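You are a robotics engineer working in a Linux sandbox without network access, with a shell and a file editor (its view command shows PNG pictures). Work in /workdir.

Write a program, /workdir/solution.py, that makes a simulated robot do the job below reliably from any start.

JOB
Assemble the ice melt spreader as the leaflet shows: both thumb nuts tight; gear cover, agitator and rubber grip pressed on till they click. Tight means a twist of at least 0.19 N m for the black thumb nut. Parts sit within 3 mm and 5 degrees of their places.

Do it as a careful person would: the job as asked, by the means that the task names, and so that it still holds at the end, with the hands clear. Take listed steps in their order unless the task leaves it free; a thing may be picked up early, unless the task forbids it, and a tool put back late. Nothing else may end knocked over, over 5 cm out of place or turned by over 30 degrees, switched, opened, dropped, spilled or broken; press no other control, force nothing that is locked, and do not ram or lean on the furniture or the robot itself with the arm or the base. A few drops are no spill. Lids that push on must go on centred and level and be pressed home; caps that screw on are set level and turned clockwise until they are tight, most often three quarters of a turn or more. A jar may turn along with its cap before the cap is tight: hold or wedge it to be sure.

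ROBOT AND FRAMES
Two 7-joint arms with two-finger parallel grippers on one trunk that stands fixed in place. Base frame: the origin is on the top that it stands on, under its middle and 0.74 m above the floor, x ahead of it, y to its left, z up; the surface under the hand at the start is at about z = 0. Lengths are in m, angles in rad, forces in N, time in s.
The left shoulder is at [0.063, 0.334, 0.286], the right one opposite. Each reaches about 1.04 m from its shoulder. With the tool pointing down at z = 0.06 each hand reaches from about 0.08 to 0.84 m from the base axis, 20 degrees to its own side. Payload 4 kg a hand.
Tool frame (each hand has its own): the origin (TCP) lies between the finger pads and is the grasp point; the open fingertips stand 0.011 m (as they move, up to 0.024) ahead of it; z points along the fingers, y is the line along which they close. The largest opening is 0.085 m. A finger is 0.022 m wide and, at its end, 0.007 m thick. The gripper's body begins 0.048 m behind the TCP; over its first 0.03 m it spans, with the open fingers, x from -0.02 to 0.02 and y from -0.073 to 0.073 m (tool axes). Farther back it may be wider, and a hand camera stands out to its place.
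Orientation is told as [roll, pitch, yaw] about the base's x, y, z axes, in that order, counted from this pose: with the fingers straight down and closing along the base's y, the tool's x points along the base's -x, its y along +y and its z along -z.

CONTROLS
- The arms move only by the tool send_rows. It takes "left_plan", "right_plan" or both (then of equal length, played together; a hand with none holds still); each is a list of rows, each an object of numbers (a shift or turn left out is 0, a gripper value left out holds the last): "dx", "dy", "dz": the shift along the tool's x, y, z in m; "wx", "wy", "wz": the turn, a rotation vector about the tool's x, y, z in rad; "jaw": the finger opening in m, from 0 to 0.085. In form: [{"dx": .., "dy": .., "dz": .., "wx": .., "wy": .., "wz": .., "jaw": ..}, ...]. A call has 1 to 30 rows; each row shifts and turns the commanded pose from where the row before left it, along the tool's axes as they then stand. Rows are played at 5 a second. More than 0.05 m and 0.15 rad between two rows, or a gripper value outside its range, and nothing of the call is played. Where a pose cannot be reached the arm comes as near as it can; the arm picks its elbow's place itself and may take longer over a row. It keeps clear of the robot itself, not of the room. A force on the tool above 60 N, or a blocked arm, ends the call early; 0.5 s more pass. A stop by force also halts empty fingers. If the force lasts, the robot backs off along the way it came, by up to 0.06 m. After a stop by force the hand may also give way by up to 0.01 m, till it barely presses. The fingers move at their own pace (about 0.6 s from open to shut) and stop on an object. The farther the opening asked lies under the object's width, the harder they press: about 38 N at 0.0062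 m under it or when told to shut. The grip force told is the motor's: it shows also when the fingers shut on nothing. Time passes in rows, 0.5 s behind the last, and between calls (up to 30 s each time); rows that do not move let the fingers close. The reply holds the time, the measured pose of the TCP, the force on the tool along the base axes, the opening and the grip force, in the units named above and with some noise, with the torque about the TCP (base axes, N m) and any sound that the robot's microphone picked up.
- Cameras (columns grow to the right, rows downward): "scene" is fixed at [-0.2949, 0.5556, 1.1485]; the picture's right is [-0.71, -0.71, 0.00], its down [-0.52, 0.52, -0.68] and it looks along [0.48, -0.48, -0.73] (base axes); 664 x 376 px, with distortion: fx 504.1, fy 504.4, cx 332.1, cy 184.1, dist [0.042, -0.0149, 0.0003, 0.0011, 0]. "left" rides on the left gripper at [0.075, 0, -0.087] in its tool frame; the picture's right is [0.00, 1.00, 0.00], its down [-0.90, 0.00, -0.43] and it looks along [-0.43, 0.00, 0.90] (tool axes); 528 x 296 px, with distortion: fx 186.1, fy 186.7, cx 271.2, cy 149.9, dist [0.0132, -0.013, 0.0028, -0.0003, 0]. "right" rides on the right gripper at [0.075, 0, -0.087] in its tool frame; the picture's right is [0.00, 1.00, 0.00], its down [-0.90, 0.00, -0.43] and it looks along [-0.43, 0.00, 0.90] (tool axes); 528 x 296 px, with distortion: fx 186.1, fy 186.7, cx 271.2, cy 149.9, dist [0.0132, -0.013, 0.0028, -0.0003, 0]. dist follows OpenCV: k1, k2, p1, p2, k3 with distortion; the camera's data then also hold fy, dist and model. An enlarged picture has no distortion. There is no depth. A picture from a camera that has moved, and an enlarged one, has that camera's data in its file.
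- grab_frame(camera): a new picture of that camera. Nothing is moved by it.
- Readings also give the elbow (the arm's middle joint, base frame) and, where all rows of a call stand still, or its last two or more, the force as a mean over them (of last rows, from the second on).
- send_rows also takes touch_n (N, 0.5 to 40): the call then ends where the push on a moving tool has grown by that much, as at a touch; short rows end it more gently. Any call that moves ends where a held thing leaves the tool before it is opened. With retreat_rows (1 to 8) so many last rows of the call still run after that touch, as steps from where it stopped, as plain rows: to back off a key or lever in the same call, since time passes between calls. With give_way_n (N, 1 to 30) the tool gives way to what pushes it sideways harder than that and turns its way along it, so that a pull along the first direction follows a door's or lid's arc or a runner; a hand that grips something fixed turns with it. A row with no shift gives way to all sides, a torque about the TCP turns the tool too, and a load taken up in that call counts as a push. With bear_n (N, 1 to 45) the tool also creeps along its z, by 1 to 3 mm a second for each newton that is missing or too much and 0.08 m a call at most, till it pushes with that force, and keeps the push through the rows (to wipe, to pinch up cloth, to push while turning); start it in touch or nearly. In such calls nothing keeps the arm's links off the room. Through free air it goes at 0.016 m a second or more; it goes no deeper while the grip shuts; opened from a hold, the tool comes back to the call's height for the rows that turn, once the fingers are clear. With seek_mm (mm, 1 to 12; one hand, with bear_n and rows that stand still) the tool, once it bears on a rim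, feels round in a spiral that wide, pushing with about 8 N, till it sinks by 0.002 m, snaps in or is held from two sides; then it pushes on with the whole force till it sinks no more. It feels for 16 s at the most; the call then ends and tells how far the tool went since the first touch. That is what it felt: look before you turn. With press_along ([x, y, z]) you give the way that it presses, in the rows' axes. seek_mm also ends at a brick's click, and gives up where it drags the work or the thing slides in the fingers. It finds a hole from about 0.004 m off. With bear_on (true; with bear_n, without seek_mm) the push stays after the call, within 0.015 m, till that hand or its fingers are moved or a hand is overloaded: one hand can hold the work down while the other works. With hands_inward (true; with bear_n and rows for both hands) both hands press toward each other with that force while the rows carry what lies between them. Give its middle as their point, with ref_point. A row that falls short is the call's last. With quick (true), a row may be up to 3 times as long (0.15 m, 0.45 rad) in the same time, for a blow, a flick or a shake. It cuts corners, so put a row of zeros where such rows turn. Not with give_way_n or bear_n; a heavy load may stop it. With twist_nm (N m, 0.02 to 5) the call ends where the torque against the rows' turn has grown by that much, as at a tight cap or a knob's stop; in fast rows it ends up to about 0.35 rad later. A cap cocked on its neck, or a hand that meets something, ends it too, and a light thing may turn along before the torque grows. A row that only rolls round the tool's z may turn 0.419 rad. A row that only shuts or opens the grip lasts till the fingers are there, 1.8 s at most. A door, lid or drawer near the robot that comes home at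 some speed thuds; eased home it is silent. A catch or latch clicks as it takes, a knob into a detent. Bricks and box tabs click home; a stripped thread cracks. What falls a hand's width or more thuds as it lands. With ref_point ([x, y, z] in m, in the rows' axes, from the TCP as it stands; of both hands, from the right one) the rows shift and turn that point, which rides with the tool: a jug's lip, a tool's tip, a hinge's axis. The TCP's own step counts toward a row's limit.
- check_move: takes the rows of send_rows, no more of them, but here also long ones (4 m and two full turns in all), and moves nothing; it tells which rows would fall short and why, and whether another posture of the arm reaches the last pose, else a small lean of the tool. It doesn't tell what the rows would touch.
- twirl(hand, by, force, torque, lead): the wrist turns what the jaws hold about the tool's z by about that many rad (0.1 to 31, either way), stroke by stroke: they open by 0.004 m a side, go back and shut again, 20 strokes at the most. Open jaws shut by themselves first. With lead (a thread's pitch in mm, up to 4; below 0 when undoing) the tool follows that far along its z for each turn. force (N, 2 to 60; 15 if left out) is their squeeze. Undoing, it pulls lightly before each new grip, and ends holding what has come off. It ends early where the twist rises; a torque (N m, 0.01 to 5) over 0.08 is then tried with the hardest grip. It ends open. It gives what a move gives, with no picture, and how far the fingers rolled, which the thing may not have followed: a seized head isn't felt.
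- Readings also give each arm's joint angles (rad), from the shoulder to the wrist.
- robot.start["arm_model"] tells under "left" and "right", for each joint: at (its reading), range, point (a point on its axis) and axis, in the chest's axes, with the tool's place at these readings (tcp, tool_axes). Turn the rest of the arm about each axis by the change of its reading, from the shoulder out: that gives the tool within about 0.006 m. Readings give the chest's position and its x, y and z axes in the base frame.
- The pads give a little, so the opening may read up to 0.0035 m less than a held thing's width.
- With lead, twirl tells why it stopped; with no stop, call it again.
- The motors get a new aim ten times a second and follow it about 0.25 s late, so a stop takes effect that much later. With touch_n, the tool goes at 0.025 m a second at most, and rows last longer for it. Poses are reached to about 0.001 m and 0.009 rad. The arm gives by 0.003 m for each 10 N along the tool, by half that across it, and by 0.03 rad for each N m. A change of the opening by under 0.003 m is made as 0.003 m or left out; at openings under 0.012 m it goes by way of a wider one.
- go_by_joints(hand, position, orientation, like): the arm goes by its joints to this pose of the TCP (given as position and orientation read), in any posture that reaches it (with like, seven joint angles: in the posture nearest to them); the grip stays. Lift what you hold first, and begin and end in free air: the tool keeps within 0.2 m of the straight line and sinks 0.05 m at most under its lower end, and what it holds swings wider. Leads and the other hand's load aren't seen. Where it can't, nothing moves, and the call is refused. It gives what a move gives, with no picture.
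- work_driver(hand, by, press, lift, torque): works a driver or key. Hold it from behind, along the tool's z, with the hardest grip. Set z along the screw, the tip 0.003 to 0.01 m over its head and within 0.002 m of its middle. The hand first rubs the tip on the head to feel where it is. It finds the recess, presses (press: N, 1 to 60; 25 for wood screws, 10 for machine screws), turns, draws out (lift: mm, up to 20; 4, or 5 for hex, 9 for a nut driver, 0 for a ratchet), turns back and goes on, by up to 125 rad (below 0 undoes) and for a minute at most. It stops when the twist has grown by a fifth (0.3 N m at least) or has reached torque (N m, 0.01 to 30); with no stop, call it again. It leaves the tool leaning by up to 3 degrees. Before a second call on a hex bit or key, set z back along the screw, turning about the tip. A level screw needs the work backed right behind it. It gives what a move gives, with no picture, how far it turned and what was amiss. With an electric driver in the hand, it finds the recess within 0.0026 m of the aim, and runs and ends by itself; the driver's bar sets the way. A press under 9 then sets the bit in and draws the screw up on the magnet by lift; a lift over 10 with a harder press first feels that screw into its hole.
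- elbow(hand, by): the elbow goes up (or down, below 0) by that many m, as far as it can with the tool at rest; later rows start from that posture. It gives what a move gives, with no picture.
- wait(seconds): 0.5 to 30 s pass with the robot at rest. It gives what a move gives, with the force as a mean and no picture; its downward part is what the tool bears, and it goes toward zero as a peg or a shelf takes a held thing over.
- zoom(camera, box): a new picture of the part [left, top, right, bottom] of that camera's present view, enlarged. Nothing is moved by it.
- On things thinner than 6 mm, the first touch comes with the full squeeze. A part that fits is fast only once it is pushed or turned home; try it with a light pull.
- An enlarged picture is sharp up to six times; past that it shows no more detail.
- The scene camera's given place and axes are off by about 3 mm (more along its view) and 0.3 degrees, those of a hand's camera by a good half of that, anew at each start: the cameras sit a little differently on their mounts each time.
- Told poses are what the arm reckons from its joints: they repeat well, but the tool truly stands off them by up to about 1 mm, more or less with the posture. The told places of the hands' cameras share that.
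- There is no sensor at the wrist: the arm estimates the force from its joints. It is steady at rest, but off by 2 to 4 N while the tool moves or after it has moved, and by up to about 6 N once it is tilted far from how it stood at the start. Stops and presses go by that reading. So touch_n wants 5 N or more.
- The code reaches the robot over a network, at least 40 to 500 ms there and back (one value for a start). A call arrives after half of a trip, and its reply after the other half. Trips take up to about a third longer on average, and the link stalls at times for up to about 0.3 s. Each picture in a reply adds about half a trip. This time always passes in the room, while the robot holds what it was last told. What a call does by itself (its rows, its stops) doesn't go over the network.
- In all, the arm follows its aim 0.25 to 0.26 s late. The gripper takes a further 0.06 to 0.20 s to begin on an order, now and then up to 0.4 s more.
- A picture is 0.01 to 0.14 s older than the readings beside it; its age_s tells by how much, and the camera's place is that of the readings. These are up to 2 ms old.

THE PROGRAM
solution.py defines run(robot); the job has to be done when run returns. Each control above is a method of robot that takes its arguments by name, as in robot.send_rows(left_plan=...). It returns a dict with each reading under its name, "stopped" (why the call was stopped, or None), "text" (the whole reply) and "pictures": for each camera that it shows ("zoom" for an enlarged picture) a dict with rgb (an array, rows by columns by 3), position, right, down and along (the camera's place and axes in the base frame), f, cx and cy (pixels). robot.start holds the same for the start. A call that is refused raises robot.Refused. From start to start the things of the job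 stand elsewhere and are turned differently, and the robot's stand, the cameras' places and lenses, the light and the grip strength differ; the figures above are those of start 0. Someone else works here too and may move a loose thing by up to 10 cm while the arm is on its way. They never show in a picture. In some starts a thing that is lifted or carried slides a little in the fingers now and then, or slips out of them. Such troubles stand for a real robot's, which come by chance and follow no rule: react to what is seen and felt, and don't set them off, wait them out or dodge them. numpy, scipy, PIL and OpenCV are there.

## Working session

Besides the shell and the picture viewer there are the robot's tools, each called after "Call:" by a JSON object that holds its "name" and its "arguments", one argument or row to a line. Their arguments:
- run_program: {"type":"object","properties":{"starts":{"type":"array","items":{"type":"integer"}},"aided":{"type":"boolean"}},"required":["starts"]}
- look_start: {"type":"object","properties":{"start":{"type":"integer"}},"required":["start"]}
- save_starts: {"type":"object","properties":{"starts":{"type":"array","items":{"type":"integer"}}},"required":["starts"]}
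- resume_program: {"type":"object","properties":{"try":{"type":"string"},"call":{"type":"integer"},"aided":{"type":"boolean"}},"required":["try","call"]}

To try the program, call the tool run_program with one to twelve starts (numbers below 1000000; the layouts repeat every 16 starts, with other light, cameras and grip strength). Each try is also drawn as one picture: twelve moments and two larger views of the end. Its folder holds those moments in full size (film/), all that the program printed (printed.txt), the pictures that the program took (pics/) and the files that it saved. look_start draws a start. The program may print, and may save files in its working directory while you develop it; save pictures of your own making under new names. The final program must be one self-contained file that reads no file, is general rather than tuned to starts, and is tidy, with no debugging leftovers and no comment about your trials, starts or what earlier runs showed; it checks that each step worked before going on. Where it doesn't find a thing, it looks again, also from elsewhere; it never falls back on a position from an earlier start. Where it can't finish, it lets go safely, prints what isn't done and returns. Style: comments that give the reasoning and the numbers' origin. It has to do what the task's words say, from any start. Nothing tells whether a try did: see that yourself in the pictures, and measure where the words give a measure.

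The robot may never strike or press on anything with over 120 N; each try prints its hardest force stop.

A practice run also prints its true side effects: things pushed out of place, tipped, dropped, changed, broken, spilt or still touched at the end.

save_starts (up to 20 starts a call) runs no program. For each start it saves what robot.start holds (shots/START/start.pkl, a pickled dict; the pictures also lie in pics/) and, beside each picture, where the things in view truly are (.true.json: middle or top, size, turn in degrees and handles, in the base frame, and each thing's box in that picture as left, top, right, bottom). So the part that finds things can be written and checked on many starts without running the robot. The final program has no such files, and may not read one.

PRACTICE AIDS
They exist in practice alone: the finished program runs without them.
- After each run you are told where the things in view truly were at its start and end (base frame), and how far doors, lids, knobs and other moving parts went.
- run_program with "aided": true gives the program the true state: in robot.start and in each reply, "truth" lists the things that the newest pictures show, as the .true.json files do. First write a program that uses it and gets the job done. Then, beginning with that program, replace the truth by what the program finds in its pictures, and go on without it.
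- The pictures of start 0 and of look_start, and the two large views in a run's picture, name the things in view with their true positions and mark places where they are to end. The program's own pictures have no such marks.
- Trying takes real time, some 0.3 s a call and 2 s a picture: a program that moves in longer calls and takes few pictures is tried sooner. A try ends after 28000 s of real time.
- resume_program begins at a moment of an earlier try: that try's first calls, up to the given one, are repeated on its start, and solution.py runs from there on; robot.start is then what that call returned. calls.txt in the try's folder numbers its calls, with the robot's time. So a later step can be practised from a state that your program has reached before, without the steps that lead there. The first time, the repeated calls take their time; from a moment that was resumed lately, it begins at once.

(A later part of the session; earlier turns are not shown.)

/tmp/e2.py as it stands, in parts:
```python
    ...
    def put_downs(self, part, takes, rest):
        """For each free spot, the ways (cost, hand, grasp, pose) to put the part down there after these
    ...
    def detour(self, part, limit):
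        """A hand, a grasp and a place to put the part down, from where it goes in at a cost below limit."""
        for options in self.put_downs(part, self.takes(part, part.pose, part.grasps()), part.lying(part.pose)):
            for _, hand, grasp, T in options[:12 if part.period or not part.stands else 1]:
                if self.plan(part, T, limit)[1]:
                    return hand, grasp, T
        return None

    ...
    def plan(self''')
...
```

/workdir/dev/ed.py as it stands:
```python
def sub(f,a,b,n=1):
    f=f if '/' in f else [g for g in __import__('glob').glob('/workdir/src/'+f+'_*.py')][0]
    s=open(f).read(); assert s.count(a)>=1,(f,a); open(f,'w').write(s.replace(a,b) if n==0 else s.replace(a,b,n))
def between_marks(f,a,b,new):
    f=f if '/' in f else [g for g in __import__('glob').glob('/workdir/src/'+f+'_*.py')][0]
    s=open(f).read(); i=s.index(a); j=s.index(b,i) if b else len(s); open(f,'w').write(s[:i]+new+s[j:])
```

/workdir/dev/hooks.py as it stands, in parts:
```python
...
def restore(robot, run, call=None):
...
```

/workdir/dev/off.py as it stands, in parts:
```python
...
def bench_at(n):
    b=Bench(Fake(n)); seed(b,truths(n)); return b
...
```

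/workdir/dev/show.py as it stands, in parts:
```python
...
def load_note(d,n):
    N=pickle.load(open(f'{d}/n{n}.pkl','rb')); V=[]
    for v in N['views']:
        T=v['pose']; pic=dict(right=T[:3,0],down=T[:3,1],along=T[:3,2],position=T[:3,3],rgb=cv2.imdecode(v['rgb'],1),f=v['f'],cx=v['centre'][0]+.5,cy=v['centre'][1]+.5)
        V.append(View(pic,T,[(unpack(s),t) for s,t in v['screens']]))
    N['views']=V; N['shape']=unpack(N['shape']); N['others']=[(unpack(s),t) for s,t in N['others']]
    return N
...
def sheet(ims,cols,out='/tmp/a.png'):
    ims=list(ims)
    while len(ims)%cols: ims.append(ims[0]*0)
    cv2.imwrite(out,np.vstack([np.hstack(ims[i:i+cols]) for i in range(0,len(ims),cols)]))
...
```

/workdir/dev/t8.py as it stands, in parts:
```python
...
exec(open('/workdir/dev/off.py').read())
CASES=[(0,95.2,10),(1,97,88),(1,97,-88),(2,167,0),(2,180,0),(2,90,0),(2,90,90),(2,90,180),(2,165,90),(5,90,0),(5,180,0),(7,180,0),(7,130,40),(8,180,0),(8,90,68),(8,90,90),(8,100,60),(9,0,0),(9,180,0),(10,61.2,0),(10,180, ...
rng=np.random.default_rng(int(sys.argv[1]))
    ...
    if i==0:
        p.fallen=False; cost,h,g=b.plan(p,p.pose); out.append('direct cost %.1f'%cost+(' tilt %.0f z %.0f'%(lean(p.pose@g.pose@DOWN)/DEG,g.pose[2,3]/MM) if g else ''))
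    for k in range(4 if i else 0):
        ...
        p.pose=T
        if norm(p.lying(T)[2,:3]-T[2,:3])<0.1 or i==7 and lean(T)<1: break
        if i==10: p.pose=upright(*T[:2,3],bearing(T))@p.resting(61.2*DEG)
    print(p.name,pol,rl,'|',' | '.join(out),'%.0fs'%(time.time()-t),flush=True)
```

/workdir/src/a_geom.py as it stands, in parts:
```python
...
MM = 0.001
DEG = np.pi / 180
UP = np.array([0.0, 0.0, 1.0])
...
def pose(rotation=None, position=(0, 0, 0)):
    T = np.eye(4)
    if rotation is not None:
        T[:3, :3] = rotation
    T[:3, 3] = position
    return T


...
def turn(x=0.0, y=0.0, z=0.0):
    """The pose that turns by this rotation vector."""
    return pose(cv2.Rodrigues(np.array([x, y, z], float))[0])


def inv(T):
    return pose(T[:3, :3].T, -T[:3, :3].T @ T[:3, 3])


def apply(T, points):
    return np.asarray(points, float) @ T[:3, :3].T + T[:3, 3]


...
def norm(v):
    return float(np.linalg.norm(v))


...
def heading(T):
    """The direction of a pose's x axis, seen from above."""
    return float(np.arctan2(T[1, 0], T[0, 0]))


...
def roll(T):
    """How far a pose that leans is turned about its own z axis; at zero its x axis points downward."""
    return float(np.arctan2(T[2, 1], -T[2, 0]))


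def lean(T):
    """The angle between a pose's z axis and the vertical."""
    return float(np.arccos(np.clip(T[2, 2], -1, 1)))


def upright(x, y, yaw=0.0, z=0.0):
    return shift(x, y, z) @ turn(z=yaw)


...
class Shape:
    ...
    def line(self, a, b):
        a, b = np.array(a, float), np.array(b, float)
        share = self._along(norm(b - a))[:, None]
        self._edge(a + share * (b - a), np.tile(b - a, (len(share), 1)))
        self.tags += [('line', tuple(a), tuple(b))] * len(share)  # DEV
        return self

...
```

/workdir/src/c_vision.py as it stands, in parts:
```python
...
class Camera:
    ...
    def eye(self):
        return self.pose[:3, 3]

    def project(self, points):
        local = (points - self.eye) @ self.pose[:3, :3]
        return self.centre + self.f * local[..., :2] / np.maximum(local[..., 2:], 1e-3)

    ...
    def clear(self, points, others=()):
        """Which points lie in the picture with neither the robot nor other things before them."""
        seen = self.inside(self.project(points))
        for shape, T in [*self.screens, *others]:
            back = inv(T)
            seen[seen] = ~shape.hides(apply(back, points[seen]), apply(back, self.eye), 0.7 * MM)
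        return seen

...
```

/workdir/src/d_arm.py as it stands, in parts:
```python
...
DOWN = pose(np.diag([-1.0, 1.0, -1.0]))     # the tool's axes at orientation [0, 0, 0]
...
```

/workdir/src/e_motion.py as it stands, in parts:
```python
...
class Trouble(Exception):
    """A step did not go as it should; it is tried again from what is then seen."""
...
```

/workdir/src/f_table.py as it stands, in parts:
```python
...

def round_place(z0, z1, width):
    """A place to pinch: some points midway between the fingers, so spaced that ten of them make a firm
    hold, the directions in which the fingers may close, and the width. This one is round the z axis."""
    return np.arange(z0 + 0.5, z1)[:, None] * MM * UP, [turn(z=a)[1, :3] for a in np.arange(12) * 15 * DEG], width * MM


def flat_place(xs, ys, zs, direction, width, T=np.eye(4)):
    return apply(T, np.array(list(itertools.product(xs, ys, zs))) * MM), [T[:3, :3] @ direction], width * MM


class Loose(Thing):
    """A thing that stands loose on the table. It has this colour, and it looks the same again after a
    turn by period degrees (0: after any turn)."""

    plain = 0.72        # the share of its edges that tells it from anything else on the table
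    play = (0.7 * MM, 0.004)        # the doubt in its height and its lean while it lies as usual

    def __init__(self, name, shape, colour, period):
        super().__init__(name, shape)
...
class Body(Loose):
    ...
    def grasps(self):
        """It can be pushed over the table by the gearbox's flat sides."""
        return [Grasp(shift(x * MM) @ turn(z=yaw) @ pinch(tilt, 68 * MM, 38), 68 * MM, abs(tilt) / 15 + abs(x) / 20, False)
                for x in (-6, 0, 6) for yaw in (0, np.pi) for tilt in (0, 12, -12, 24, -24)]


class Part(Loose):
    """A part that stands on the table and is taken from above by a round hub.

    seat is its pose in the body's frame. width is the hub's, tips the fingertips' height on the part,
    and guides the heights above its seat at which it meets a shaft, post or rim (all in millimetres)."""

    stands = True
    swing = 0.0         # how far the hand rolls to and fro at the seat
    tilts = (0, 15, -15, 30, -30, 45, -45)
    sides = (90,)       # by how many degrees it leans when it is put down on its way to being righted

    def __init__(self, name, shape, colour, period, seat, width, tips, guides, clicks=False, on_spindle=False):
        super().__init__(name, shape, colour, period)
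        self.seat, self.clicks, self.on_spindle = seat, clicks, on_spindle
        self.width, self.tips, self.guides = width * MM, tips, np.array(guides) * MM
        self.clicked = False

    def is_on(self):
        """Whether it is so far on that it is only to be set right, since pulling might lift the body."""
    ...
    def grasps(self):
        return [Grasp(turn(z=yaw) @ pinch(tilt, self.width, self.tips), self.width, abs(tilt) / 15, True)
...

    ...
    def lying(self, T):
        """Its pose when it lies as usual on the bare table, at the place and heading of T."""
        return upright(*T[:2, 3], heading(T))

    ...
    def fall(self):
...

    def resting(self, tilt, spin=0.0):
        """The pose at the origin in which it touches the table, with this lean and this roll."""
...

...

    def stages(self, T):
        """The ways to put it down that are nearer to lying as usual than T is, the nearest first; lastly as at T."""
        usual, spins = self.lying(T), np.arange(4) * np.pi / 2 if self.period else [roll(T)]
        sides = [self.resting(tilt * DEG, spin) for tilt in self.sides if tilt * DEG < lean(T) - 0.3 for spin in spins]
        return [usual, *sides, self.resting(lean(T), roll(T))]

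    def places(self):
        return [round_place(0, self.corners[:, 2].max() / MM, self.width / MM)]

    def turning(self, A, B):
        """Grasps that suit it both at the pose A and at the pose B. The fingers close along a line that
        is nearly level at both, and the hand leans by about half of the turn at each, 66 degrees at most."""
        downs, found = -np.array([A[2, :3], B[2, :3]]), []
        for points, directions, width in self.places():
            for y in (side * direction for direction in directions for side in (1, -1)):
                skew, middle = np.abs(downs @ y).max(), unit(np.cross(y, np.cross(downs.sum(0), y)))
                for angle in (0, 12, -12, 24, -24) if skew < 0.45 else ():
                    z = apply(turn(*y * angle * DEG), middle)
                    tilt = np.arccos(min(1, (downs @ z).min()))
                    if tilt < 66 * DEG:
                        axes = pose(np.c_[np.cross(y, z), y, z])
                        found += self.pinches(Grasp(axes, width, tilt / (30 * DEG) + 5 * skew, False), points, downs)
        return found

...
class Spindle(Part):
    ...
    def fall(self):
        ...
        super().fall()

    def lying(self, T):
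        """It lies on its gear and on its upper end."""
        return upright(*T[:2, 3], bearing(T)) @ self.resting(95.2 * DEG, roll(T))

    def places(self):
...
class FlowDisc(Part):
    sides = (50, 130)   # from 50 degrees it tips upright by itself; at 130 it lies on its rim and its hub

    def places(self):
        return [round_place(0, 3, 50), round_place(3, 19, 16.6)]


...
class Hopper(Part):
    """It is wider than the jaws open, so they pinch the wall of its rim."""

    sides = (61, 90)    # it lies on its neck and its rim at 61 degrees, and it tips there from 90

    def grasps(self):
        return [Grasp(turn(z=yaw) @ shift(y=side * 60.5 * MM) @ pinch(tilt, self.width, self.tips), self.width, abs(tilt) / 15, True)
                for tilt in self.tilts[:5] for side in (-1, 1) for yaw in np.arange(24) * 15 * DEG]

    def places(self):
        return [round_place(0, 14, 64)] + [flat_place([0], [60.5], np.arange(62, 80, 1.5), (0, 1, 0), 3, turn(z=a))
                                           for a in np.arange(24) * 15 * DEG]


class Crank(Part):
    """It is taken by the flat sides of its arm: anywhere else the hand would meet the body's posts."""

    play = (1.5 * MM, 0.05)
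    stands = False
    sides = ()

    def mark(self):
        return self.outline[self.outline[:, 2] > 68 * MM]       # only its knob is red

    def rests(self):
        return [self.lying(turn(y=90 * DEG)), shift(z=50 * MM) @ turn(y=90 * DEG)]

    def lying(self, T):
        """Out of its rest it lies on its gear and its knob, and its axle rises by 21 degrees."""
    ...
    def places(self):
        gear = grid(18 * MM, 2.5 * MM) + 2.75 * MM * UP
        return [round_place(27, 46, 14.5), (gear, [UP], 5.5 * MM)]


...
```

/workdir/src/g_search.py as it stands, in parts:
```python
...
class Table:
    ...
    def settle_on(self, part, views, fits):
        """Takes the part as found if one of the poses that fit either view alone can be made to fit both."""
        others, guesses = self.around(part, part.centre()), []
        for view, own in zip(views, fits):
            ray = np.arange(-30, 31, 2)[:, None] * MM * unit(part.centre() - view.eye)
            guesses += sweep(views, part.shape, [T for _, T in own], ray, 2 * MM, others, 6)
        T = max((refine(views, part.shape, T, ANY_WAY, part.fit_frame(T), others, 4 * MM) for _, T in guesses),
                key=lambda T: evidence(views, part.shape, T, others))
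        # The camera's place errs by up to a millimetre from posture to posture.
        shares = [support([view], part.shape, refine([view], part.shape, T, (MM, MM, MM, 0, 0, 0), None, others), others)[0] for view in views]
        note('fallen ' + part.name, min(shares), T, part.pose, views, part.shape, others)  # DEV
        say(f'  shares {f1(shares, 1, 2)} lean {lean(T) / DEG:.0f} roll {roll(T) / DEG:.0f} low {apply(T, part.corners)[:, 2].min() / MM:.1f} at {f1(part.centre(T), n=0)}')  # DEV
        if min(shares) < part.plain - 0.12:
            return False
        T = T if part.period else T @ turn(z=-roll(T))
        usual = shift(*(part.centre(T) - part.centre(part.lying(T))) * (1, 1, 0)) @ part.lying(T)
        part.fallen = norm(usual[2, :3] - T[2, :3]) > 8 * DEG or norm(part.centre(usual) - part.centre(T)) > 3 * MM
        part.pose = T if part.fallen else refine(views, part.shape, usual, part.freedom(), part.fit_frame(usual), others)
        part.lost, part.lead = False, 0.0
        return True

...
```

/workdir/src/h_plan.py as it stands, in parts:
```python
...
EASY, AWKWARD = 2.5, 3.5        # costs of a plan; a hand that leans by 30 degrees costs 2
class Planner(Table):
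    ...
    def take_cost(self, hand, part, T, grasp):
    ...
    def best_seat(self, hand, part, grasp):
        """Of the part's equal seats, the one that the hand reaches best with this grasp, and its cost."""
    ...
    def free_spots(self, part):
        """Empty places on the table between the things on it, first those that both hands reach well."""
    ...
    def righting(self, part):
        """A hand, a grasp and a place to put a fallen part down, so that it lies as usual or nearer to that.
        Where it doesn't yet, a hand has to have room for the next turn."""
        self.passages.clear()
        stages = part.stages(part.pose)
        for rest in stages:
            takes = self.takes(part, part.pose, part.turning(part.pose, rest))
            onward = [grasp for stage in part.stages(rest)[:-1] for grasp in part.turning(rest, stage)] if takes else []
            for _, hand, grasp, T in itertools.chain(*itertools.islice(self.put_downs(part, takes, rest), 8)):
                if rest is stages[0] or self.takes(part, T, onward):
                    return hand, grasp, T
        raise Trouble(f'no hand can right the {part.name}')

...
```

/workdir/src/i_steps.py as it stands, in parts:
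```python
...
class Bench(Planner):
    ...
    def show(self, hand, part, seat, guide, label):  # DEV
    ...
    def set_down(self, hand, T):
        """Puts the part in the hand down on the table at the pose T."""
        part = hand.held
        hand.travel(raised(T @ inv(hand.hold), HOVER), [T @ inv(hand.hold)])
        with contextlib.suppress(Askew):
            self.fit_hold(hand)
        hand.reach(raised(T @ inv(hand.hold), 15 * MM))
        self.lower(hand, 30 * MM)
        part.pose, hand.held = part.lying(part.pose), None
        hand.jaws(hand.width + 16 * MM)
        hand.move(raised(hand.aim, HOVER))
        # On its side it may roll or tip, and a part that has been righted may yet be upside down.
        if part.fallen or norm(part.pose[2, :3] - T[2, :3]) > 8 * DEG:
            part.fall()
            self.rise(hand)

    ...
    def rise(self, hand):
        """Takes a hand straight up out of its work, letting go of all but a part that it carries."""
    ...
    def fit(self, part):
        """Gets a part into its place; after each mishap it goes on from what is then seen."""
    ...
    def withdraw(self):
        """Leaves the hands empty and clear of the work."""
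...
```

```bash
cd /workdir; cat > /tmp/e3.py <<'EOF'
exec(open('/workdir/dev/ed.py').read())
between_marks('f','def round_place','class Loose(Thing)','''def round_place(z0, z1, width):
    """A place to pinch: points midway between the fingers, so spaced that ten of them make a firm hold,
    the direction in which the fingers close (None: any way across the z axis), and the width."""
    return np.arange(z0 + 0.5, z1)[:, None] * MM * UP, None, width * MM


def flat_place(xs, ys, zs, direction, width, T=np.eye(4)):
    return apply(T, np.array(list(itertools.product(xs, ys, zs))) * MM), T[:3, :3] @ direction, width * MM


''')
sub('f',"(gear, [UP], 5.5 * MM)","(gear, UP, 5.5 * MM)")
sub('f','''        for points, directions, width in self.places():
            for y in (side * direction for direction in directions for side in (1, -1)):
''','''        around = [turn(z=roll(A) + angle)[1, :3] for angle in np.arange(24) * 15 * DEG]
        for points, direction, width in self.places():
            for y in around if direction is None else (direction, -direction):
''')
sub('f',"    sides = (90,)       # by how many degrees it leans when it is put down on its way to being righted\n","")
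sub('f',"    sides = (50, 130)   # from 50 degrees it tips upright by itself; at 130 it lies on its rim and its hub\n\n","")
sub('f',"    sides = (61, 90)    # it lies on its neck and its rim at 61 degrees, and it tips there from 90\n\n","")
sub('f',"    sides = ()\n","",0)
between_marks('f','    def stages','    def places','''    def stages(self, T):
        """The ways to put it down from the pose T, the best first: as usual, part of the way there (on its
        side, or leaning so little that it tips upright), and lastly just as it is."""
        usual, spins = self.lying(T), [roll(T), *np.arange(4 if self.period else 0) * np.pi / 2]
        sides = [self.resting(tilt * DEG, spin) for tilt in (30, 90) for spin in spins]
        nearer = [side for side in sides if tipped(side, usual) < tipped(T, usual) - 0.3]
        return [usual, *sorted(nearer, key=lambda side: round(tipped(side, usual), 1)), self.resting(lean(T), roll(T))]

''')
sub('a','''def upright(''','''def tipped(A, B):
    """By what angle a thing is tipped between two poses, whatever its heading."""
    return float(np.arccos(np.clip(A[2, :3] @ B[2, :3], -1, 1)))


def upright(''')
sub('g',"norm(usual[2, :3] - T[2, :3]) > 8 * DEG","tipped(usual, T) > 8 * DEG")
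sub('i',"norm(part.pose[2, :3] - T[2, :3]) > 8 * DEG","tipped(part.pose, T) > 8 * DEG")
sub('f',"self.resting(95.2 * DEG, roll(T))","self.resting(94.5 * DEG, roll(T))")
sub('/workdir/dev/t8.py',"CASES=[","CASES=[(0,94.5,15),(0,94.5,15),(0,94.5,15),(1,0,0),(1,101,165),(8,141,0),(8,90,-70),(7,135,10),(6,90,0),(10,62,0),")
sub('/workdir/dev/t8.py',"(0,95.2,10),","")
sub('/workdir/dev/t8.py',"(8,90,90),(8,100,60),","")
sub('/workdir/dev/t8.py',"cost,h,g=b.plan(p,p.pose);","cost,h,g=b.plan(p,p.pose); d=cost>AWKWARD and (b.detour(p,EASY) or b.detour(p,min(cost-1,9))); out.append('detour %.1f'%b.plan(p,d[2])[0] if d else '');")
sub('/workdir/dev/t8.py',"if norm(p.lying(T)[2,:3]-T[2,:3])<0.1 or i==7 and lean(T)<1: break","if tipped(p.lying(T),T)<0.1 or lean(T)<0.6 and p.stands: break")
EOF
python3 /tmp/e3.py; (python3 dev/t8.py 1 > /tmp/o1 2>&1 & python3 dev/t8.py 2 > /tmp/o2 2>&1; wait); cat /tmp/o1; echo; cat /tmp/o2
```

```text
gear spindle 94.5 15 |  | direct cost inf 1s
gear spindle 94.5 15 |  | direct cost inf 1s
gear spindle 94.5 15 |  | direct cost inf 1s
gear crank 0 0 | r w14 c1.2 35/35 ->69 2s
gear crank 101 165 | r w6 c2.5 39/37 ->90 | l w6 c4.1 31/61 ->69 5s
agitator 141 0 | l w17 c1.1 26/26 ->90 | l w17 c1.7 45/45 ->0 6s
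agitator 90 -70 | l w17 c2.5 18/42 ->30 1s
flow disc 135 10 | l w50 c2.3 41/65 ->30 2s
black thumb nut 90 0 | r w25 c3.0 45/45 ->0 2s
hopper 62 0 | r w3 c1.4 31/31 ->0 5s
gear crank 97 88 | r w6 c2.7 33/56 ->90 | l w14 c0.4 11/11 ->69 5s
gear crank 97 -88 | r w6 c3.6 43/49 ->69 1s
gear cover 167 0 | r w72 c3.1 59/32 ->90 | r w22 c4.1 48/44 ->0 5s
gear cover 180 0 | l w68 c1.6 45/45 ->90 | l w68 c1.6 45/45 ->0 6s
gear cover 90 0 | r w68 c1.9 33/57 ->0 3s
gear cover 90 90 | r w72 c1.6 45/45 ->0 3s
gear cover 90 180 | l w68 c1.6 45/45 ->0 3s
gear cover 165 90 | l w68 c2.9 48/44 ->90 | l w68 c1.6 45/45 ->0 5s
black thumb nut 90 0 | l w25 c1.6 18/42 ->30 2s
black thumb nut 180 0 | l w25 c3.0 45/45 ->90 | l w25 c1.6 18/42 ->30 4s
flow disc 180 0 | l w50 c1.5 45/45 ->90 | l w17 c1.7 45/45 ->0 5s
flow disc 130 40 | l w50 c1.1 8/32 ->90 | l w50 c1.1 30/30 ->30 8s
agitator 180 0 | l w17 c3.6 45/45 ->90 | l w17 c1.4 18/42 ->30 5s
agitator 90 68 | r w17 c2.5 18/42 ->30 2s
rubber grip 0 0 | l w28 c1.6 45/45 ->90 2s
rubber grip 180 0 | l w28 c1.6 45/45 ->90 2s
hopper 61.2 0 | r w3 c1.4 31/31 ->0 6s
hopper 180 0 | r w64 c0.0 0/0 ->180 | r w3 c1.4 31/31 ->0 16s
spinner disc 12 30 | l w20 c0.9 18/6 ->0 6s
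hopper deck 10 50 | l w57 c0.3 5/5 ->0 3s
lump sieve 14 0 | r w16 c1.4 18/31 ->0 4s

gear spindle 94.5 15 |  | direct cost inf 1s
gear spindle 94.5 15 |  | direct cost inf 1s
gear spindle 94.5 15 |  | direct cost inf 1s
gear crank 0 0 | FAIL 4s
gear crank 101 165 | l w6 c2.8 28/49 ->90 | l w6 c3.7 43/50 ->69 4s
agitator 141 0 | l w17 c1.1 26/26 ->90 | l w17 c1.7 45/45 ->0 6s
agitator 90 -70 | r w17 c2.5 18/42 ->30 3s
flow disc 135 10 | r w50 c2.3 41/65 ->30 1s
black thumb nut 90 0 | l w25 c3.0 45/45 ->0 2s
hopper 62 0 | r w3 c1.4 31/31 ->0 6s
gear crank 97 88 | l w6 c4.0 31/60 ->69 1s
gear crank 97 -88 | r w6 c4.0 31/60 ->69 0s
gear cover 167 0 | l w68 c1.3 39/39 ->90 | l w68 c1.6 45/45 ->0 6s
gear cover 180 0 | l w68 c1.6 45/45 ->90 | l w68 c1.6 45/45 ->0 5s
gear cover 90 0 | r w68 c1.6 45/45 ->0 2s
gear cover 90 90 | r w22 c4.2 59/32 ->0 3s
gear cover 90 180 | r w68 c1.6 45/45 ->0 3s
gear cover 165 90 | l w72 c1.3 38/38 ->90 | r w72 c1.6 45/45 ->0 7s
black thumb nut 90 0 | l w25 c1.6 18/42 ->30 2s
black thumb nut 180 0 | r w25 c0.6 12/12 ->180 | r w25 c3.0 45/45 ->90 | r w25 c3.5 33/57 ->0 5s
flow disc 180 0 | r w50 c3.0 44/48 ->90 | r w17 c3.4 37/56 ->0 3s
flow disc 130 40 | r w50 c0.7 20/20 ->90 | r w17 c1.7 45/45 ->0 7s
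agitator 180 0 | l w17 c3.6 45/45 ->90 | l w17 c1.4 18/42 ->30 5s
agitator 90 68 | l w17 c2.5 18/42 ->30 3s
rubber grip 0 0 | l w28 c0.0 0/0 ->0 | r w28 c0.0 0/0 ->0 | r w28 c0.0 0/0 ->0 | r w28 c0.0 0/0 ->0 18s
rubber grip 180 0 | r w28 c0.4 12/12 ->180 | r w28 c0.0 0/0 ->180 | r w28 c0.0 0/0 ->180 | r w28 c0.0 0/0 ->180 20s
hopper 61.2 0 | r w3 c1.8 19/43 ->0 6s
hopper 180 0 | r w64 c0.0 0/0 ->180 | l w3 c1.4 31/31 ->0 16s
spinner disc 12 30 | l w20 c1.3 18/30 ->0 4s
hopper deck 10 50 | l w57 c0.3 5/5 ->0 4s
lump sieve 14 0 | r w16 c0.3 7/7 ->0 4s
```

```bash
cd /workdir; cat > /tmp/e4.py <<'EOF'
exec(open('/workdir/dev/ed.py').read())
between_marks('f','    def stages','    def places','''    def tipped(self, T):
        """By what angle it is tipped from lying as usual, at the pose T."""
        usual = self.lying(T)
        return np.arccos(min(T[2, :3] @ usual[2, :3], 1)) if self.period else abs(lean(T) - lean(usual))

    def stages(self, T):
        """The ways to put it down from the pose T, the best first: as usual, part of the way there (on its
        side, or leaning so little that it tips upright), and lastly just as it is."""
        spins = [roll(T), *np.arange(0, 2 * np.pi, np.pi / (2 if self.period else 4))]
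        sides = [self.resting(tilt * DEG, spin) for tilt in (30, 90) for spin in spins]
        nearer = [side for side in sides if self.tipped(side) < self.tipped(T) - 0.3]
        return [self.lying(T), *sorted(nearer, key=lambda side: round(self.tipped(side), 1)), self.resting(lean(T), roll(T))]

''')
between_marks('a','def tipped','def upright','')
sub('g',"tipped(usual, T) > 8 * DEG","part.tipped(T) > 8 * DEG")
sub('i',"tipped(part.pose, T) > 8 * DEG","part.tipped(T) > 8 * DEG")
between_marks('h','        stages = part.stages(part.pose)','        raise Trouble(f\'no hand can right','''        for rest in part.stages(part.pose):
            takes, final = self.takes(part, part.pose, part.turning(part.pose, rest)), part.tipped(rest) < 0.6
            onward = [] if final or not takes else [grasp for stage in part.stages(rest)[:-1] for grasp in part.turning(rest, stage)]
            for _, hand, grasp, T in itertools.chain.from_iterable(itertools.islice(self.put_downs(part, takes, rest), 8)):
                if final or self.takes(part, T, onward):
                    return hand, grasp, T
''')
sub('/workdir/dev/t8.py',"if tipped(p.lying(T),T)<0.1 or","if p.tipped(T)<0.1 or")
sub('/workdir/dev/t8.py',"if i==10:","if i==10 and lean(T)<2:")
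EOF
python3 /tmp/e4.py; cat > /tmp/g.py <<'EOF'
exec(open('/workdir/dev/off.py').read())
b=bench_at(3)
p=b.parts[0]; p.fall(); p.fallen=p.lost=False
spot=b.free_spots(p)[0]
for a in range(0,360,60):
    p.pose=upright(*spot[:2],a*DEG)@p.resting(94.5*DEG,0.26); b.passages.clear()
    G=[g for g in p.grasps() if g.fits]
    print(a,[ '%.0f:%.0f t%.1f s%.1f'%(g.pose[2,3]/MM,lean(g.pose@DOWN)/DEG,min(b.take_cost(h,p,p.pose,g) for h in b.hands),min(b.best_seat(h,p,g)[0] for h in b.hands)) for g in G if g.cost<3.4])
EOF
python3 /tmp/g.py
```

```text
0 ['57:47 t1.4 sinf', '59:35 tinf s0.8', '57:59 t1.0 sinf', '57:47 tinf sinf', '57:59 t0.6 sinf', '59:35 tinf s1.2', '75:47 t1.7 s0.3', '80:35 tinf s0.0', '78:59 t1.0 s0.7', '75:47 tinf s0.8', '78:59 t0.6 s1.6', '80:35 tinf s0.2']
60 ['57:47 tinf sinf', '59:35 tinf s0.8', '57:59 tinf sinf', '57:47 tinf sinf', '57:59 tinf sinf', '59:35 tinf s1.2', '75:47 tinf s0.3', '80:35 tinf s0.0', '78:59 tinf s0.7', '75:47 tinf s0.8', '78:59 tinf s1.6', '80:35 tinf s0.2']
120 ['57:47 tinf sinf', '59:35 tinf s0.8', '57:59 t0.8 sinf', '57:47 tinf sinf', '57:59 t0.7 sinf', '59:35 tinf s1.2', '75:47 tinf s0.3', '80:35 tinf s0.0', '78:59 t0.8 s0.7', '75:47 tinf s0.8', '78:59 t0.7 s1.6', '80:35 tinf s0.2']
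180 ['57:47 tinf sinf', '59:35 tinf s0.8', '57:59 t1.3 sinf', '57:47 t0.7 sinf', '57:59 t0.9 sinf', '59:35 tinf s1.2', '75:47 tinf s0.3', '80:35 tinf s0.0', '78:59 t1.3 s0.7', '75:47 tinf s0.8', '78:59 t0.9 s1.6', '80:35 tinf s0.2']
240 ['57:47 t0.9 sinf', '59:35 t1.5 s0.8', '57:59 t0.8 sinf', '57:47 t0.5 sinf', '57:59 t0.6 sinf', '59:35 tinf s1.2', '75:47 t0.9 s0.3', '80:35 tinf s0.0', '78:59 t0.8 s0.7', '75:47 t0.5 s0.8', '78:59 t0.6 s1.6', '80:35 tinf s0.2']
300 ['57:47 tinf sinf', '59:35 tinf s0.8', '57:59 t0.8 sinf', '57:47 tinf sinf', '57:59 tinf sinf', '59:35 tinf s1.2', '75:47 tinf s0.3', '80:35 tinf s0.0', '78:59 t0.8 s0.7', '75:47 tinf s0.8', '78:59 t0.6 s1.6', '80:35 tinf s0.2']
```

```bash
cd /workdir; for r in 063_start317 063_start321 037_start303; do echo == $r; grep -B2 -A12 DROPPED runs/$r/log.txt | grep -v "^ *File\|^    \|Traceback" | cut -c1-150 | tail -12; done; cat > dev/tail11.py <<'EOF'


def run(robot):
    import re
    run, index = RESUME
    b = restore(robot, run)
    part = b.parts[index]
    for h in b.hands: h.held = None
    part.fall()
    b.rise(b.busy)
    try:
        b.fit(part)
        print('fitted')
    except Trouble as e:
        print('gave up', e)
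    b.withdraw()
EOF
cat dev/build.sh; cat dev/lg.sh
```

```text
== 063_start317
  [112] t173 r send_rows  p 582.2 131.0 72.4 F -1 0 0 Tz -0.26 w 14.0  
  [113] t175 r send_rows  p 582.6 131.0 141.8 F 2 1 1 Tz -0.17 w 5.6 stopped in row 3 (right hand): the held thing left the tool 
DROPPED gear crank at 561 120 114 from body 290 406 114 ['run', 'fit', 'install', 'lift', 'move']
  LANDED scene 542 162 13 tilt 97 yaw 37.0
  LANDED right 542 162 13 tilt 97 yaw 37.0
== 063_start321
  [652] t1358 r send_rows  p 532.8 -398.2 109.3 F 0 2 -4 Tz -0.09 w 2.5  
  [653] t1360 r send_rows  p 532.7 -398.0 179.6 F 0 0 -0 Tz -0.06 w 0.0 stopped in row 3 (right hand): the held thing left the tool 
DROPPED hopper at 573 -443 131 from body 164 -331 130 ['run', 'fit', 'install', 'lift', 'move']
  LANDED scene 518 -383 48 tilt 61 yaw -100.0
  LANDED right 518 -383 48 tilt 61 yaw -100.0
== 037_start303
  [174] t310 r send_rows  p 178.3 328.6 74.6 F -0 1 -3 Tz -0.21 w 21.3  
  [175] t312 r send_rows  p 177.7 328.1 143.3 F 0 -0 0 Tz -0.05 w 12.9 stopped in row 3 (right hand): the held thing left the tool 
DROPPED gear cover at 177 338 108 from body -4 -175 108 ['fit', 'install', 'fetch', 'lift', 'move']
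  LANDED scene 184 312 18 tilt 0 yaw 84.0
  LANDED right 184 312 18 tilt 0 yaw 84.0
--
  [325] t566 l go_by_joints  p 112.0 328.5 491.3 F 1 -2 1 Tz -0.04 w 85.1  
  [326] t568 r go_by_joints  p 386.5 84.1 134.5 F -2 -2 -0 Tz 0.13 w 59.7 stopped (right hand): the held thing left the tool 
DROPPED gear cover at 383 84 124 from body -250 39 125 ['install', 'put_in', 'bring', 'travel', 'follow']
  LANDED scene 409 218 20 tilt 167 yaw -149.0
  LANDED right 409 218 20 tilt 167 yaw -149.0
#!/bin/bash
# build.sh tail.py : the sources plus a development tail
cd /workdir; cat src/[a-y]_*.py dev/hooks.py $1 > solution.py; python3 -m py_compile solution.py && echo built
#!/bin/bash
# lg.sh START [from to]: the newest log of a start without tracebacks
f=$(ls -d /workdir/runs/*_start$1 | tail -1)/log.txt
grep -v -E '^  File|^    [a-z~^ ]|^<run_path>|^$|^During|^Traceback|^[a-zA-Z_.<>]*(Refused|Trouble|Askew)' $f | sed 's/ Traceback.*//; s/send_rows/sr/; s/go_by_joints/gbj/; s/touch_n/tn/' | cut -c1-${W:-170}
```

```bash
cd /workdir; sed -i "s/    run, index = RESUME/    run, index = min([(abs(t - robot.start['t']), r, i) for t, r, i in ((175, '063_start317', 1), (1360, '063_start321', 10), (568, '037_start303', 2))])[1:]/" dev/tail11.py; dev/build.sh dev/tail11.py
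```

```text
built
```

Call:
{"name": "resume_program", "arguments": {
  "try": "063_start317",
  "call": 113,
  "aided": true
}}

```text
start 317: the program ran to its end; ended at 656 s after 199 calls; force stops 0; side effects: none; picture: runs/065_start317/film.png
truly, at the start (base frame, m): spreader body middle [0.265, -0.3, 0.061], turned 3.0 degrees; gear spindle middle [0.543, -0.023, 0.064], turned -121.0 degrees; gear crank middle [0.189, -0.394, 0.025], turned 179.0 degrees; spinner disc middle [0.254, 0.085, 0.011], turned 139.0 degrees; hopper deck middle [0.409, 0.108, 0.009], turned 175.0 degrees; flow disc middle [0.371, -0.019, 0.01], turned -125.0 degrees; hopper middle [0.576, -0.663, 0.04], turned -145.0 degrees; lump sieve middle [0.28, -0.572, 0.012], turned -119.0 degrees; gear cover middle [0.35, -0.119, 0.018], turned 40.0 degrees; black thumb nut middle [0.21, -0.035, 0.008], turned -33.0 degrees; black thumb nut middle [0.444, -0.147, 0.008], turned 119.0 degrees; agitator middle [0.492, -0.208, 0.009], turned 102.0 degrees; rubber grip middle [0.423, -0.482, 0.015], turned -84.0 degrees; crank rest middle [0.51, -0.447, 0.027], turned -90.0 degrees; spindle holder middle [0.543, -0.023, 0.008], turned -121.0 degrees; spreader leaflet middle [0.671, -0.313, 0.133], turned -86.0 degrees
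truly, at the end (base frame, m): spreader body middle [0.265, -0.3, 0.061], turned 3.0 degrees; gear spindle middle [0.291, -0.298, 0.084], turned -147.0 degrees; gear crank middle [0.351, -0.295, 0.038], turned 3.0 degrees; spinner disc middle [0.254, 0.085, 0.011], turned 139.0 degrees; hopper deck middle [0.409, 0.108, 0.009], turned 175.0 degrees; flow disc middle [0.371, -0.019, 0.01], turned -125.0 degrees; hopper middle [0.576, -0.663, 0.04], turned -145.0 degrees; lump sieve middle [0.28, -0.572, 0.012], turned -119.0 degrees; gear cover middle [0.35, -0.119, 0.018], turned 40.0 degrees; black thumb nut middle [0.21, -0.035, 0.008], turned -33.0 degrees; black thumb nut middle [0.444, -0.147, 0.008], turned 119.0 degrees; agitator middle [0.492, -0.208, 0.009], turned 102.0 degrees; rubber grip middle [0.423, -0.482, 0.015], turned -84.0 degrees; crank rest middle [0.51, -0.447, 0.027], turned -90.0 degrees; spreader leaflet middle [0.671, -0.313, 0.133], turned -86.0 degrees; spindle holder middle [0.543, -0.023, 0.008], turned -121.0 degrees
Mishap: the gear crank is not between the fingers.
Mishap: the left arm finds no free way.
fitted
```

```bash
cd /workdir; W=150 dev/lg.sh 317 | grep -v "^  \[" | head -70
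```

```text
n1 scan s0.00 d 0.0 0.0 0.0 r 0.0 0.0 0.0
lookout right 510 0 300 180
n2 scan s0.00 d 0.0 0.0 0.0 r 0.0 0.0 0.0
n3 find crank rest s0.85 d 0.0 0.0 0.0 r 0.0 0.0 0.0
  rest 0.85 510 -451 26 yaw -90
n4 tumbled gear crank s0.87 d 0.0 0.0 0.0 r 0.0 0.0 0.0
n5 fallen gear crank s0.69 d 0.6 0.0 0.5 r 0.8 2.6 0.2
  shares 0.82 0.69 lean 106 roll -97 low -2.3 at 543 160 15
== gear crank: carried by left, tilts 50 53 w 6 cost 3.8 to 595 149 lean 106 -> 69
n6 gear crank s0.60 d -8.0 16.6 0.4 r -1.9 -0.3 -9.6
n7 gear crank s0.63 d 0.4 -5.7 1.3 r 0.5 0.1 4.9
n8 gear crank s0.69 d 1.2 -2.4 -1.4 r 1.6 -0.8 1.3
width 0.0 of 5.5
MISHAP the gear crank is not between the fingers
n9 scan s0.00 d 0.0 0.0 0.0 r 0.0 0.0 0.0
n10 find crank rest s0.88 d 0.0 0.0 0.0 r 0.0 0.0 0.0
  rest 0.88 511 -449 27 yaw -90
lookout left 510 240 300 -90
n11 scan s0.00 d 0.0 0.0 0.0 r 0.0 0.0 0.0
n12 tumbled gear crank s0.79 d 0.0 0.0 0.0 r 0.0 0.0 0.0
n13 fallen gear crank s0.81 d -2.7 -2.3 -15.6 r -8.7 -12.8 3.4
  shares 0.81 0.81 lean 99 roll -96 low -1.7 at 542 160 12
== gear crank: carried by left, tilts 47 53 w 6 cost 3.8 to 596 148 lean 99 -> 69
n14 gear crank s0.84 d -0.9 0.9 4.3 r -2.6 0.8 -0.1
n15 gear crank s0.86 d 0.2 -0.0 -0.2 r -0.3 -0.1 -0.0
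n16 gear crank s0.88 d 0.2 -0.1 -0.2 r -0.0 -0.1 0.1
width 6.0 of 5.5
n17 gripped s0.90 d 0.3 0.8 -0.5 r 0.3 -0.1 0.3
STUCK start 50.0 goal 50.0 spots 9 0.01 -0.85 0.00 1.70 0.00 1.85 -0.01 | -0.17 0.77 0.00 1.89 -1.39 0.92 2.05 | 2.30 -0.85 0.02 1.70 -0.02 1.85 0.06
MISHAP the left arm finds no free way
n18 hold s0.89 d 0.2 0.1 -0.4 r 0.3 -0.0 0.0
n19 scan s0.00 d 0.0 0.0 0.0 r 0.0 0.0 0.0
n20 tumbled gear crank s0.66 d 0.0 0.0 0.0 r 0.0 0.0 0.0
n21 fallen gear crank s0.39 d -33.7 -25.2 -38.0 r -126.7 -91.1 68.0
  shares 0.39 0.75 lean 19 roll -9 low -9.3 at 546 114 34
n22 scan s0.00 d 0.0 0.0 0.0 r 0.0 0.0 0.0
lookout left 510 0 300 0
n23 scan s0.00 d 0.0 0.0 0.0 r 0.0 0.0 0.0
n24 find crank rest s0.90 d 0.0 0.0 0.0 r 0.0 0.0 0.0
  rest 0.90 509 -450 26 yaw -90
n25 tumbled gear crank s0.77 d 0.0 0.0 0.0 r 0.0 0.0 0.0
n26 fallen gear crank s0.56 d 6.0 -0.8 25.4 r 13.6 -21.8 -3.4
  shares 0.71 0.56 lean 80 roll -0 low 4.0 at 556 119 31
lookout right 390 120 300 -90
n27 scan s0.00 d 0.0 0.0 0.0 r 0.0 0.0 0.0
n28 tumbled gear crank s0.70 d 0.0 0.0 0.0 r 0.0 0.0 0.0
n29 fallen gear crank s0.86 d 13.6 -6.3 -28.0 r -111.4 -65.2 -36.5
  shares 0.86 0.91 lean 69 roll 0 low 2.1 at 558 121 24
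== gear crank: carried by right, tilts 1 1 w 14 cost 0.0 to 605 120 lean 69 -> 69
n30 gear crank s0.92 d 0.3 0.2 1.0 r 0.2 -0.2 0.0
n31 gear crank s0.90 d 0.1 0.1 0.8 r 0.2 -0.2 0.0
n32 gear crank s0.87 d -0.2 0.0 -0.2 r 0.1 0.0 0.1
width 14.0 of 14.5
n33 gripped s0.91 d -0.1 -0.1 0.0 r 0.2 -0.0 -0.2
n34 hold s0.96 d 0.2 0.1 -1.2 r -0.1 0.6 0.1
== gear crank: right, tilt 1 cost 2.2
n35 gear crank s0.91 d -0.5 -0.0 1.5 r 0.2 -0.4 0.1
n36 gear crank s0.91 d -0.0 0.0 -0.3 r -0.0 0.2 0.0
n37 gear crank s0.83 d -0.3 -0.0 0.3 r -0.3 0.5 -0.0
width 14.0 of 14.5
n38 gripped s0.79 d -0.2 0.6 0.1 r -0.2 0.1 -0.3
n39 hold s0.80 d 0.2 -0.0 -0.1 r 0.0 -0.0 0.0
n40 body s0.92 d 1.3 0.7 0.5 r 0.0 0.0 -0.2
n41 body s0.91 d 0.1 0.0 0.6 r 0.0 0.0 -0.0
  8 free h 4.0 off 0.2 0.7 rot -0.1 0.1 0.0
seat h 0.4 off 0.0 0.7 rot -0.1 0.1 0.0
n42 body s0.90 d 0.3 -0.2 0.2 r -0.1 0.1 0.1
n43 check s0.92 d -0.5 0.5 0.2 r 0.5 0.3 -0.1
checked -0.6 0.5 0.2 rot 0.5 0.3 -0.1
```

```bash
cd /workdir; python3 dev/show.py 317 4 0.75 4 5 6 12 13 14 20 21 25 26:1 28 29:1
```

```text
(no output)
```

View /tmp/a.png

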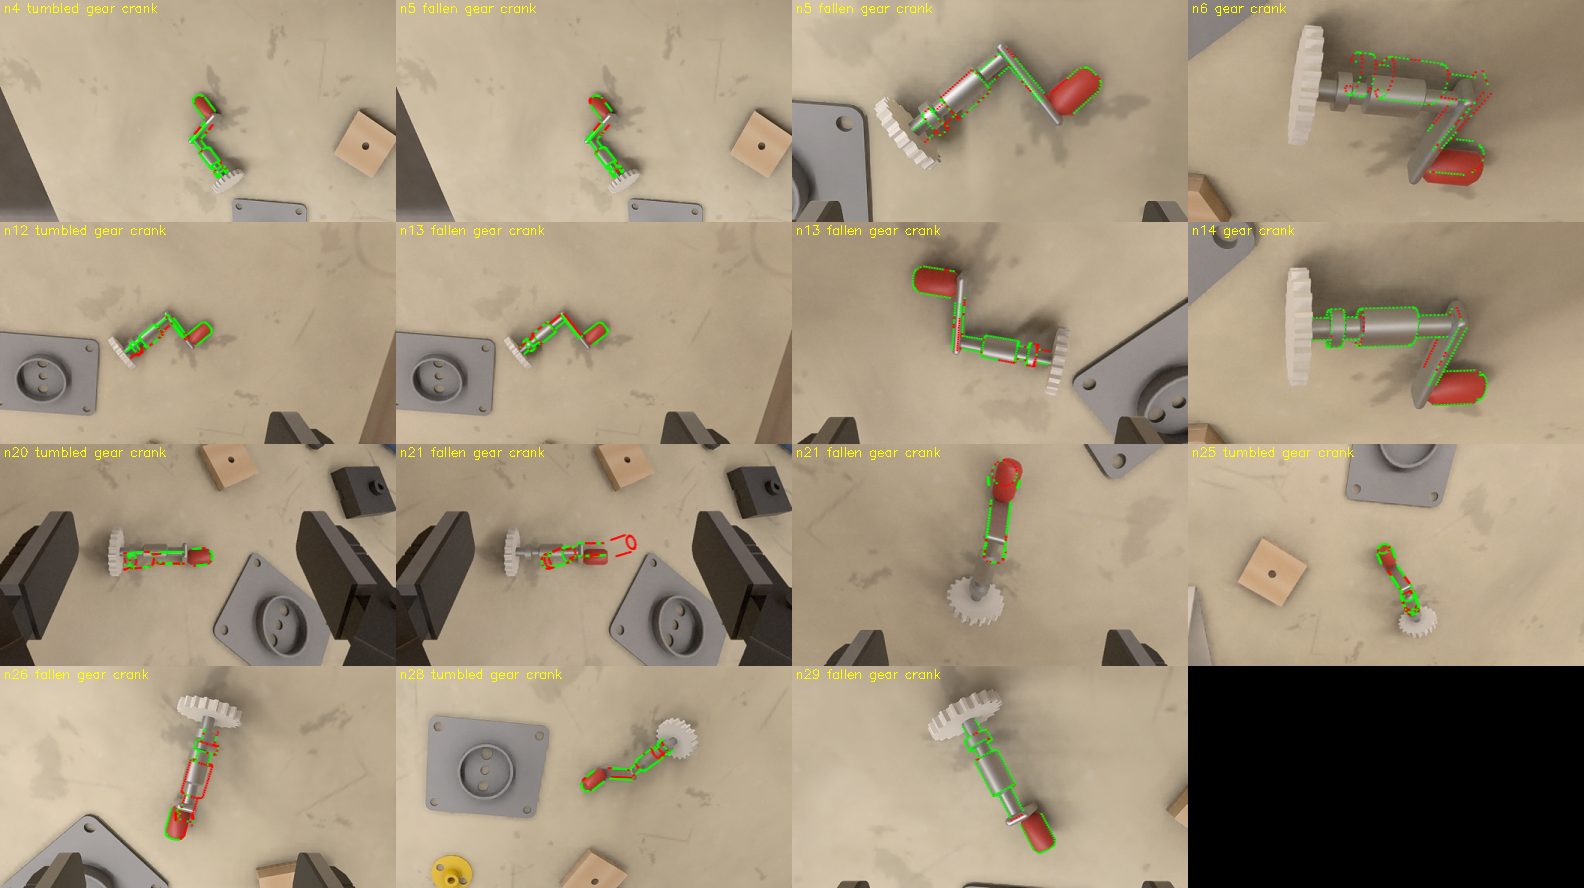

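```bash
cd /workdir; W=170 dev/lg.sh 317 | grep -B12 -A12 STUCK; grep -n -i "refus" runs/065_start317/calls.txt | head -20; tail -5 runs/065_start317/calls.txt; grep -h -B6 STUCK runs/063_start320/log.txt | cut -c1-170; cat > /tmp/h.py <<'EOF'
exec(open('/workdir/dev/show.py').read().split("if __name__")[0])
N=load_note('/workdir/runs/065_start317',29); T=N['T']
ims=[]
for v in N['views']+load_note('/workdir/runs/065_start317',21)['views'][1:]+load_note('/workdir/runs/065_start317',26)['views'][1:]:
    z=5.5 if apply(inv(T),v.eye)[2]>3*MM else 0
    g=np.stack(np.meshgrid(np.linspace(-24,24,385),np.linspace(-24,24,385)),-1)
    P=np.concatenate([g,np.full(g.shape[:2]+(1,),z)],-1)*MM
    px=v.project(apply(T,P.reshape(-1,3))).reshape(385,385,2).astype(np.float32)
    im=cv2.remap(v.rgb[:,:,::-1].copy(),px,None,cv2.INTER_CUBIC); im=cv2.convertScaleAbs(im,alpha=2.2,beta=-220)
    for r in (15,19): cv2.circle(im,(192,192),r*8,(0,0,255),1)
    cv2.line(im,(192,192),(384,192),(0,255,0),1); ims.append(im)
sheet(ims,4)
EOF
python3 /tmp/h.py
```

```text
  [186] t355 r gbj  p 225.5 -329.3 315.9 F -0 0 0 Tz -0.13 w 85.2  
  [187] t358 r gbj  p 166.9 -435.8 383.2 F 1 -0 -0 Tz -0.10 w 85.2  
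  [188] t361 r gbj  p 61.4 -441.2 444.3 F 0 1 0 Tz -0.11 w 85.2  
  [189] t364 r gbj  p 23.8 -368.7 491.0 F 1 1 0 Tz -0.15 w 85.2  
  [190] t367 r gbj  p 63.2 -441.6 443.7 F -2 2 -1 Tz 0.02 w 85.2  
  [191] t370 r gbj  p 168.5 -433.7 382.8 F 0 -1 0 Tz -0.09 w 85.2  
  [192] t372 r gbj  p 225.9 -328.9 315.3 F -1 -1 1 Tz 0.00 w 85.2  
  [193] t375 r gbj  p 165.3 -222.9 383.2 F -0 -2 0 Tz -0.11 w 85.2  
  [194] t378 r gbj  p 58.8 -219.1 444.4 F 0 0 0 Tz -0.25 w 85.2  
  [195] t381 r gbj  p 22.8 -294.0 490.8 F -1 0 -2 Tz -0.20 w 85.2  
  [196] t386 l gbj  p 340.4 129.1 400.6 F 3 -1 -6 Tz -0.37 w 6.0  
  [197] t389 l gbj  p 112.8 328.2 491.5 F 3 -4 -2 Tz 0.02 w 6.0  
STUCK start 50.0 goal 50.0 spots 9 0.01 -0.85 0.00 1.70 0.00 1.85 -0.01 | -0.17 0.77 0.00 1.89 -1.39 0.92 2.05 | 2.30 -0.85 0.02 1.70 -0.02 1.85 0.06
MISHAP the left arm finds no free way
  [199] t425 l gbj  p 387.2 179.7 409.9 F 1 -0 -4 Tz 0.06 w 6.0  
  [200] t428 l gbj  p 590.1 169.2 125.5 F 2 -1 -2 Tz -0.19 w 6.0  
n18 hold s0.89 d 0.2 0.1 -0.4 r 0.3 -0.0 0.0
  [203] t434 l sr {'tn': 8} p 589.1 169.1 49.2 F 2 -3 -3 Tz 0.07 w 6.0  
  [204] t437 l sr {'tn': 6} p 588.2 169.6 38.0 F 3 -1 -3 Tz -0.15 w 6.0 stopped in row 11 (left hand): TOUCH 
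  [205] t438 l sr  p 588.2 169.5 38.0 F 3 -1 -4 Tz -0.15 w 22.0  
  [206] t440 l sr  p 589.1 169.5 128.3 F 0 1 -4 Tz -0.10 w 22.0  
  [208] t442 l sr  p 589.0 169.6 128.0 F 0 1 -3 Tz -0.12 w 30.0  
  [209] t444 l sr  p 588.1 169.3 168.7 F 2 -3 -4 Tz 0.00 w 30.0  
  [210] t445 l sr  p 588.5 168.8 208.8 F 1 -1 -4 Tz 0.18 w 30.0  
  [211] t447 l sr  p 588.6 168.8 208.8 F 1 -1 -4 Tz 0.18 w 85.2  
300 650.9 s send_rows
301 652.1 s send_rows
302 653.2 s wait
303 654.5 s send_rows
304 655.7 s send_rows
  [565] t1332 r go_by_joints  p 67.0 -232.3 457.6 F -2 -0 -1 Tz -0.13 w 85.1  
  [566] t1334 r go_by_joints  p 166.2 -250.0 414.7 F -3 2 -0 Tz 0.05 w 85.1  
  [567] t1338 r go_by_joints  p 212.9 -360.4 366.4 F -0 0 1 Tz -0.12 w 85.1  
  [568] t1340 r go_by_joints  p 143.6 -472.7 315.7 F 1 0 -0 Tz 0.04 w 85.1  
  [569] t1345 l go_by_joints  p 310.5 117.4 379.4 F 1 0 -0 Tz -0.04 w 24.5  
  [570] t1348 l go_by_joints  p 112.6 329.2 490.9 F 0 0 -1 Tz 0.12 w 24.5  
STUCK start 50.0 goal 10.9 spots 9 0.01 -0.85 0.00 1.70 0.00 1.85 -0.01 | 0.63 0.60 0.00 1.73 -0.96 1.05 2.15 | -1.01 -0.35 0.02 2.10 0.01 1.39 -0.01
--
    raise Trouble(f'the {self.name} arm finds no free way')
<run_path>.Trouble: the left arm finds no free way

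  [572] t1380 l send_rows  p 112.2 329.0 510.9 F -2 1 -1 Tz 0.02 w 24.5  
  [573] t1382 l send_rows  p 111.8 328.2 581.4 F 0 0 -1 Tz -0.02 w 24.5  
  [574] t1415 l go_by_joints  p 112.3 328.3 491.5 F -1 -0 0 Tz 0.18 w 24.5  
STUCK start 50.0 goal 10.9 spots 9 0.00 -0.85 -0.00 1.70 0.00 1.85 0.00 | 0.63 0.60 0.00 1.73 -0.96 1.05 2.15 | -1.01 -0.35 0.02 2.10 0.01 1.39 -0.01
```

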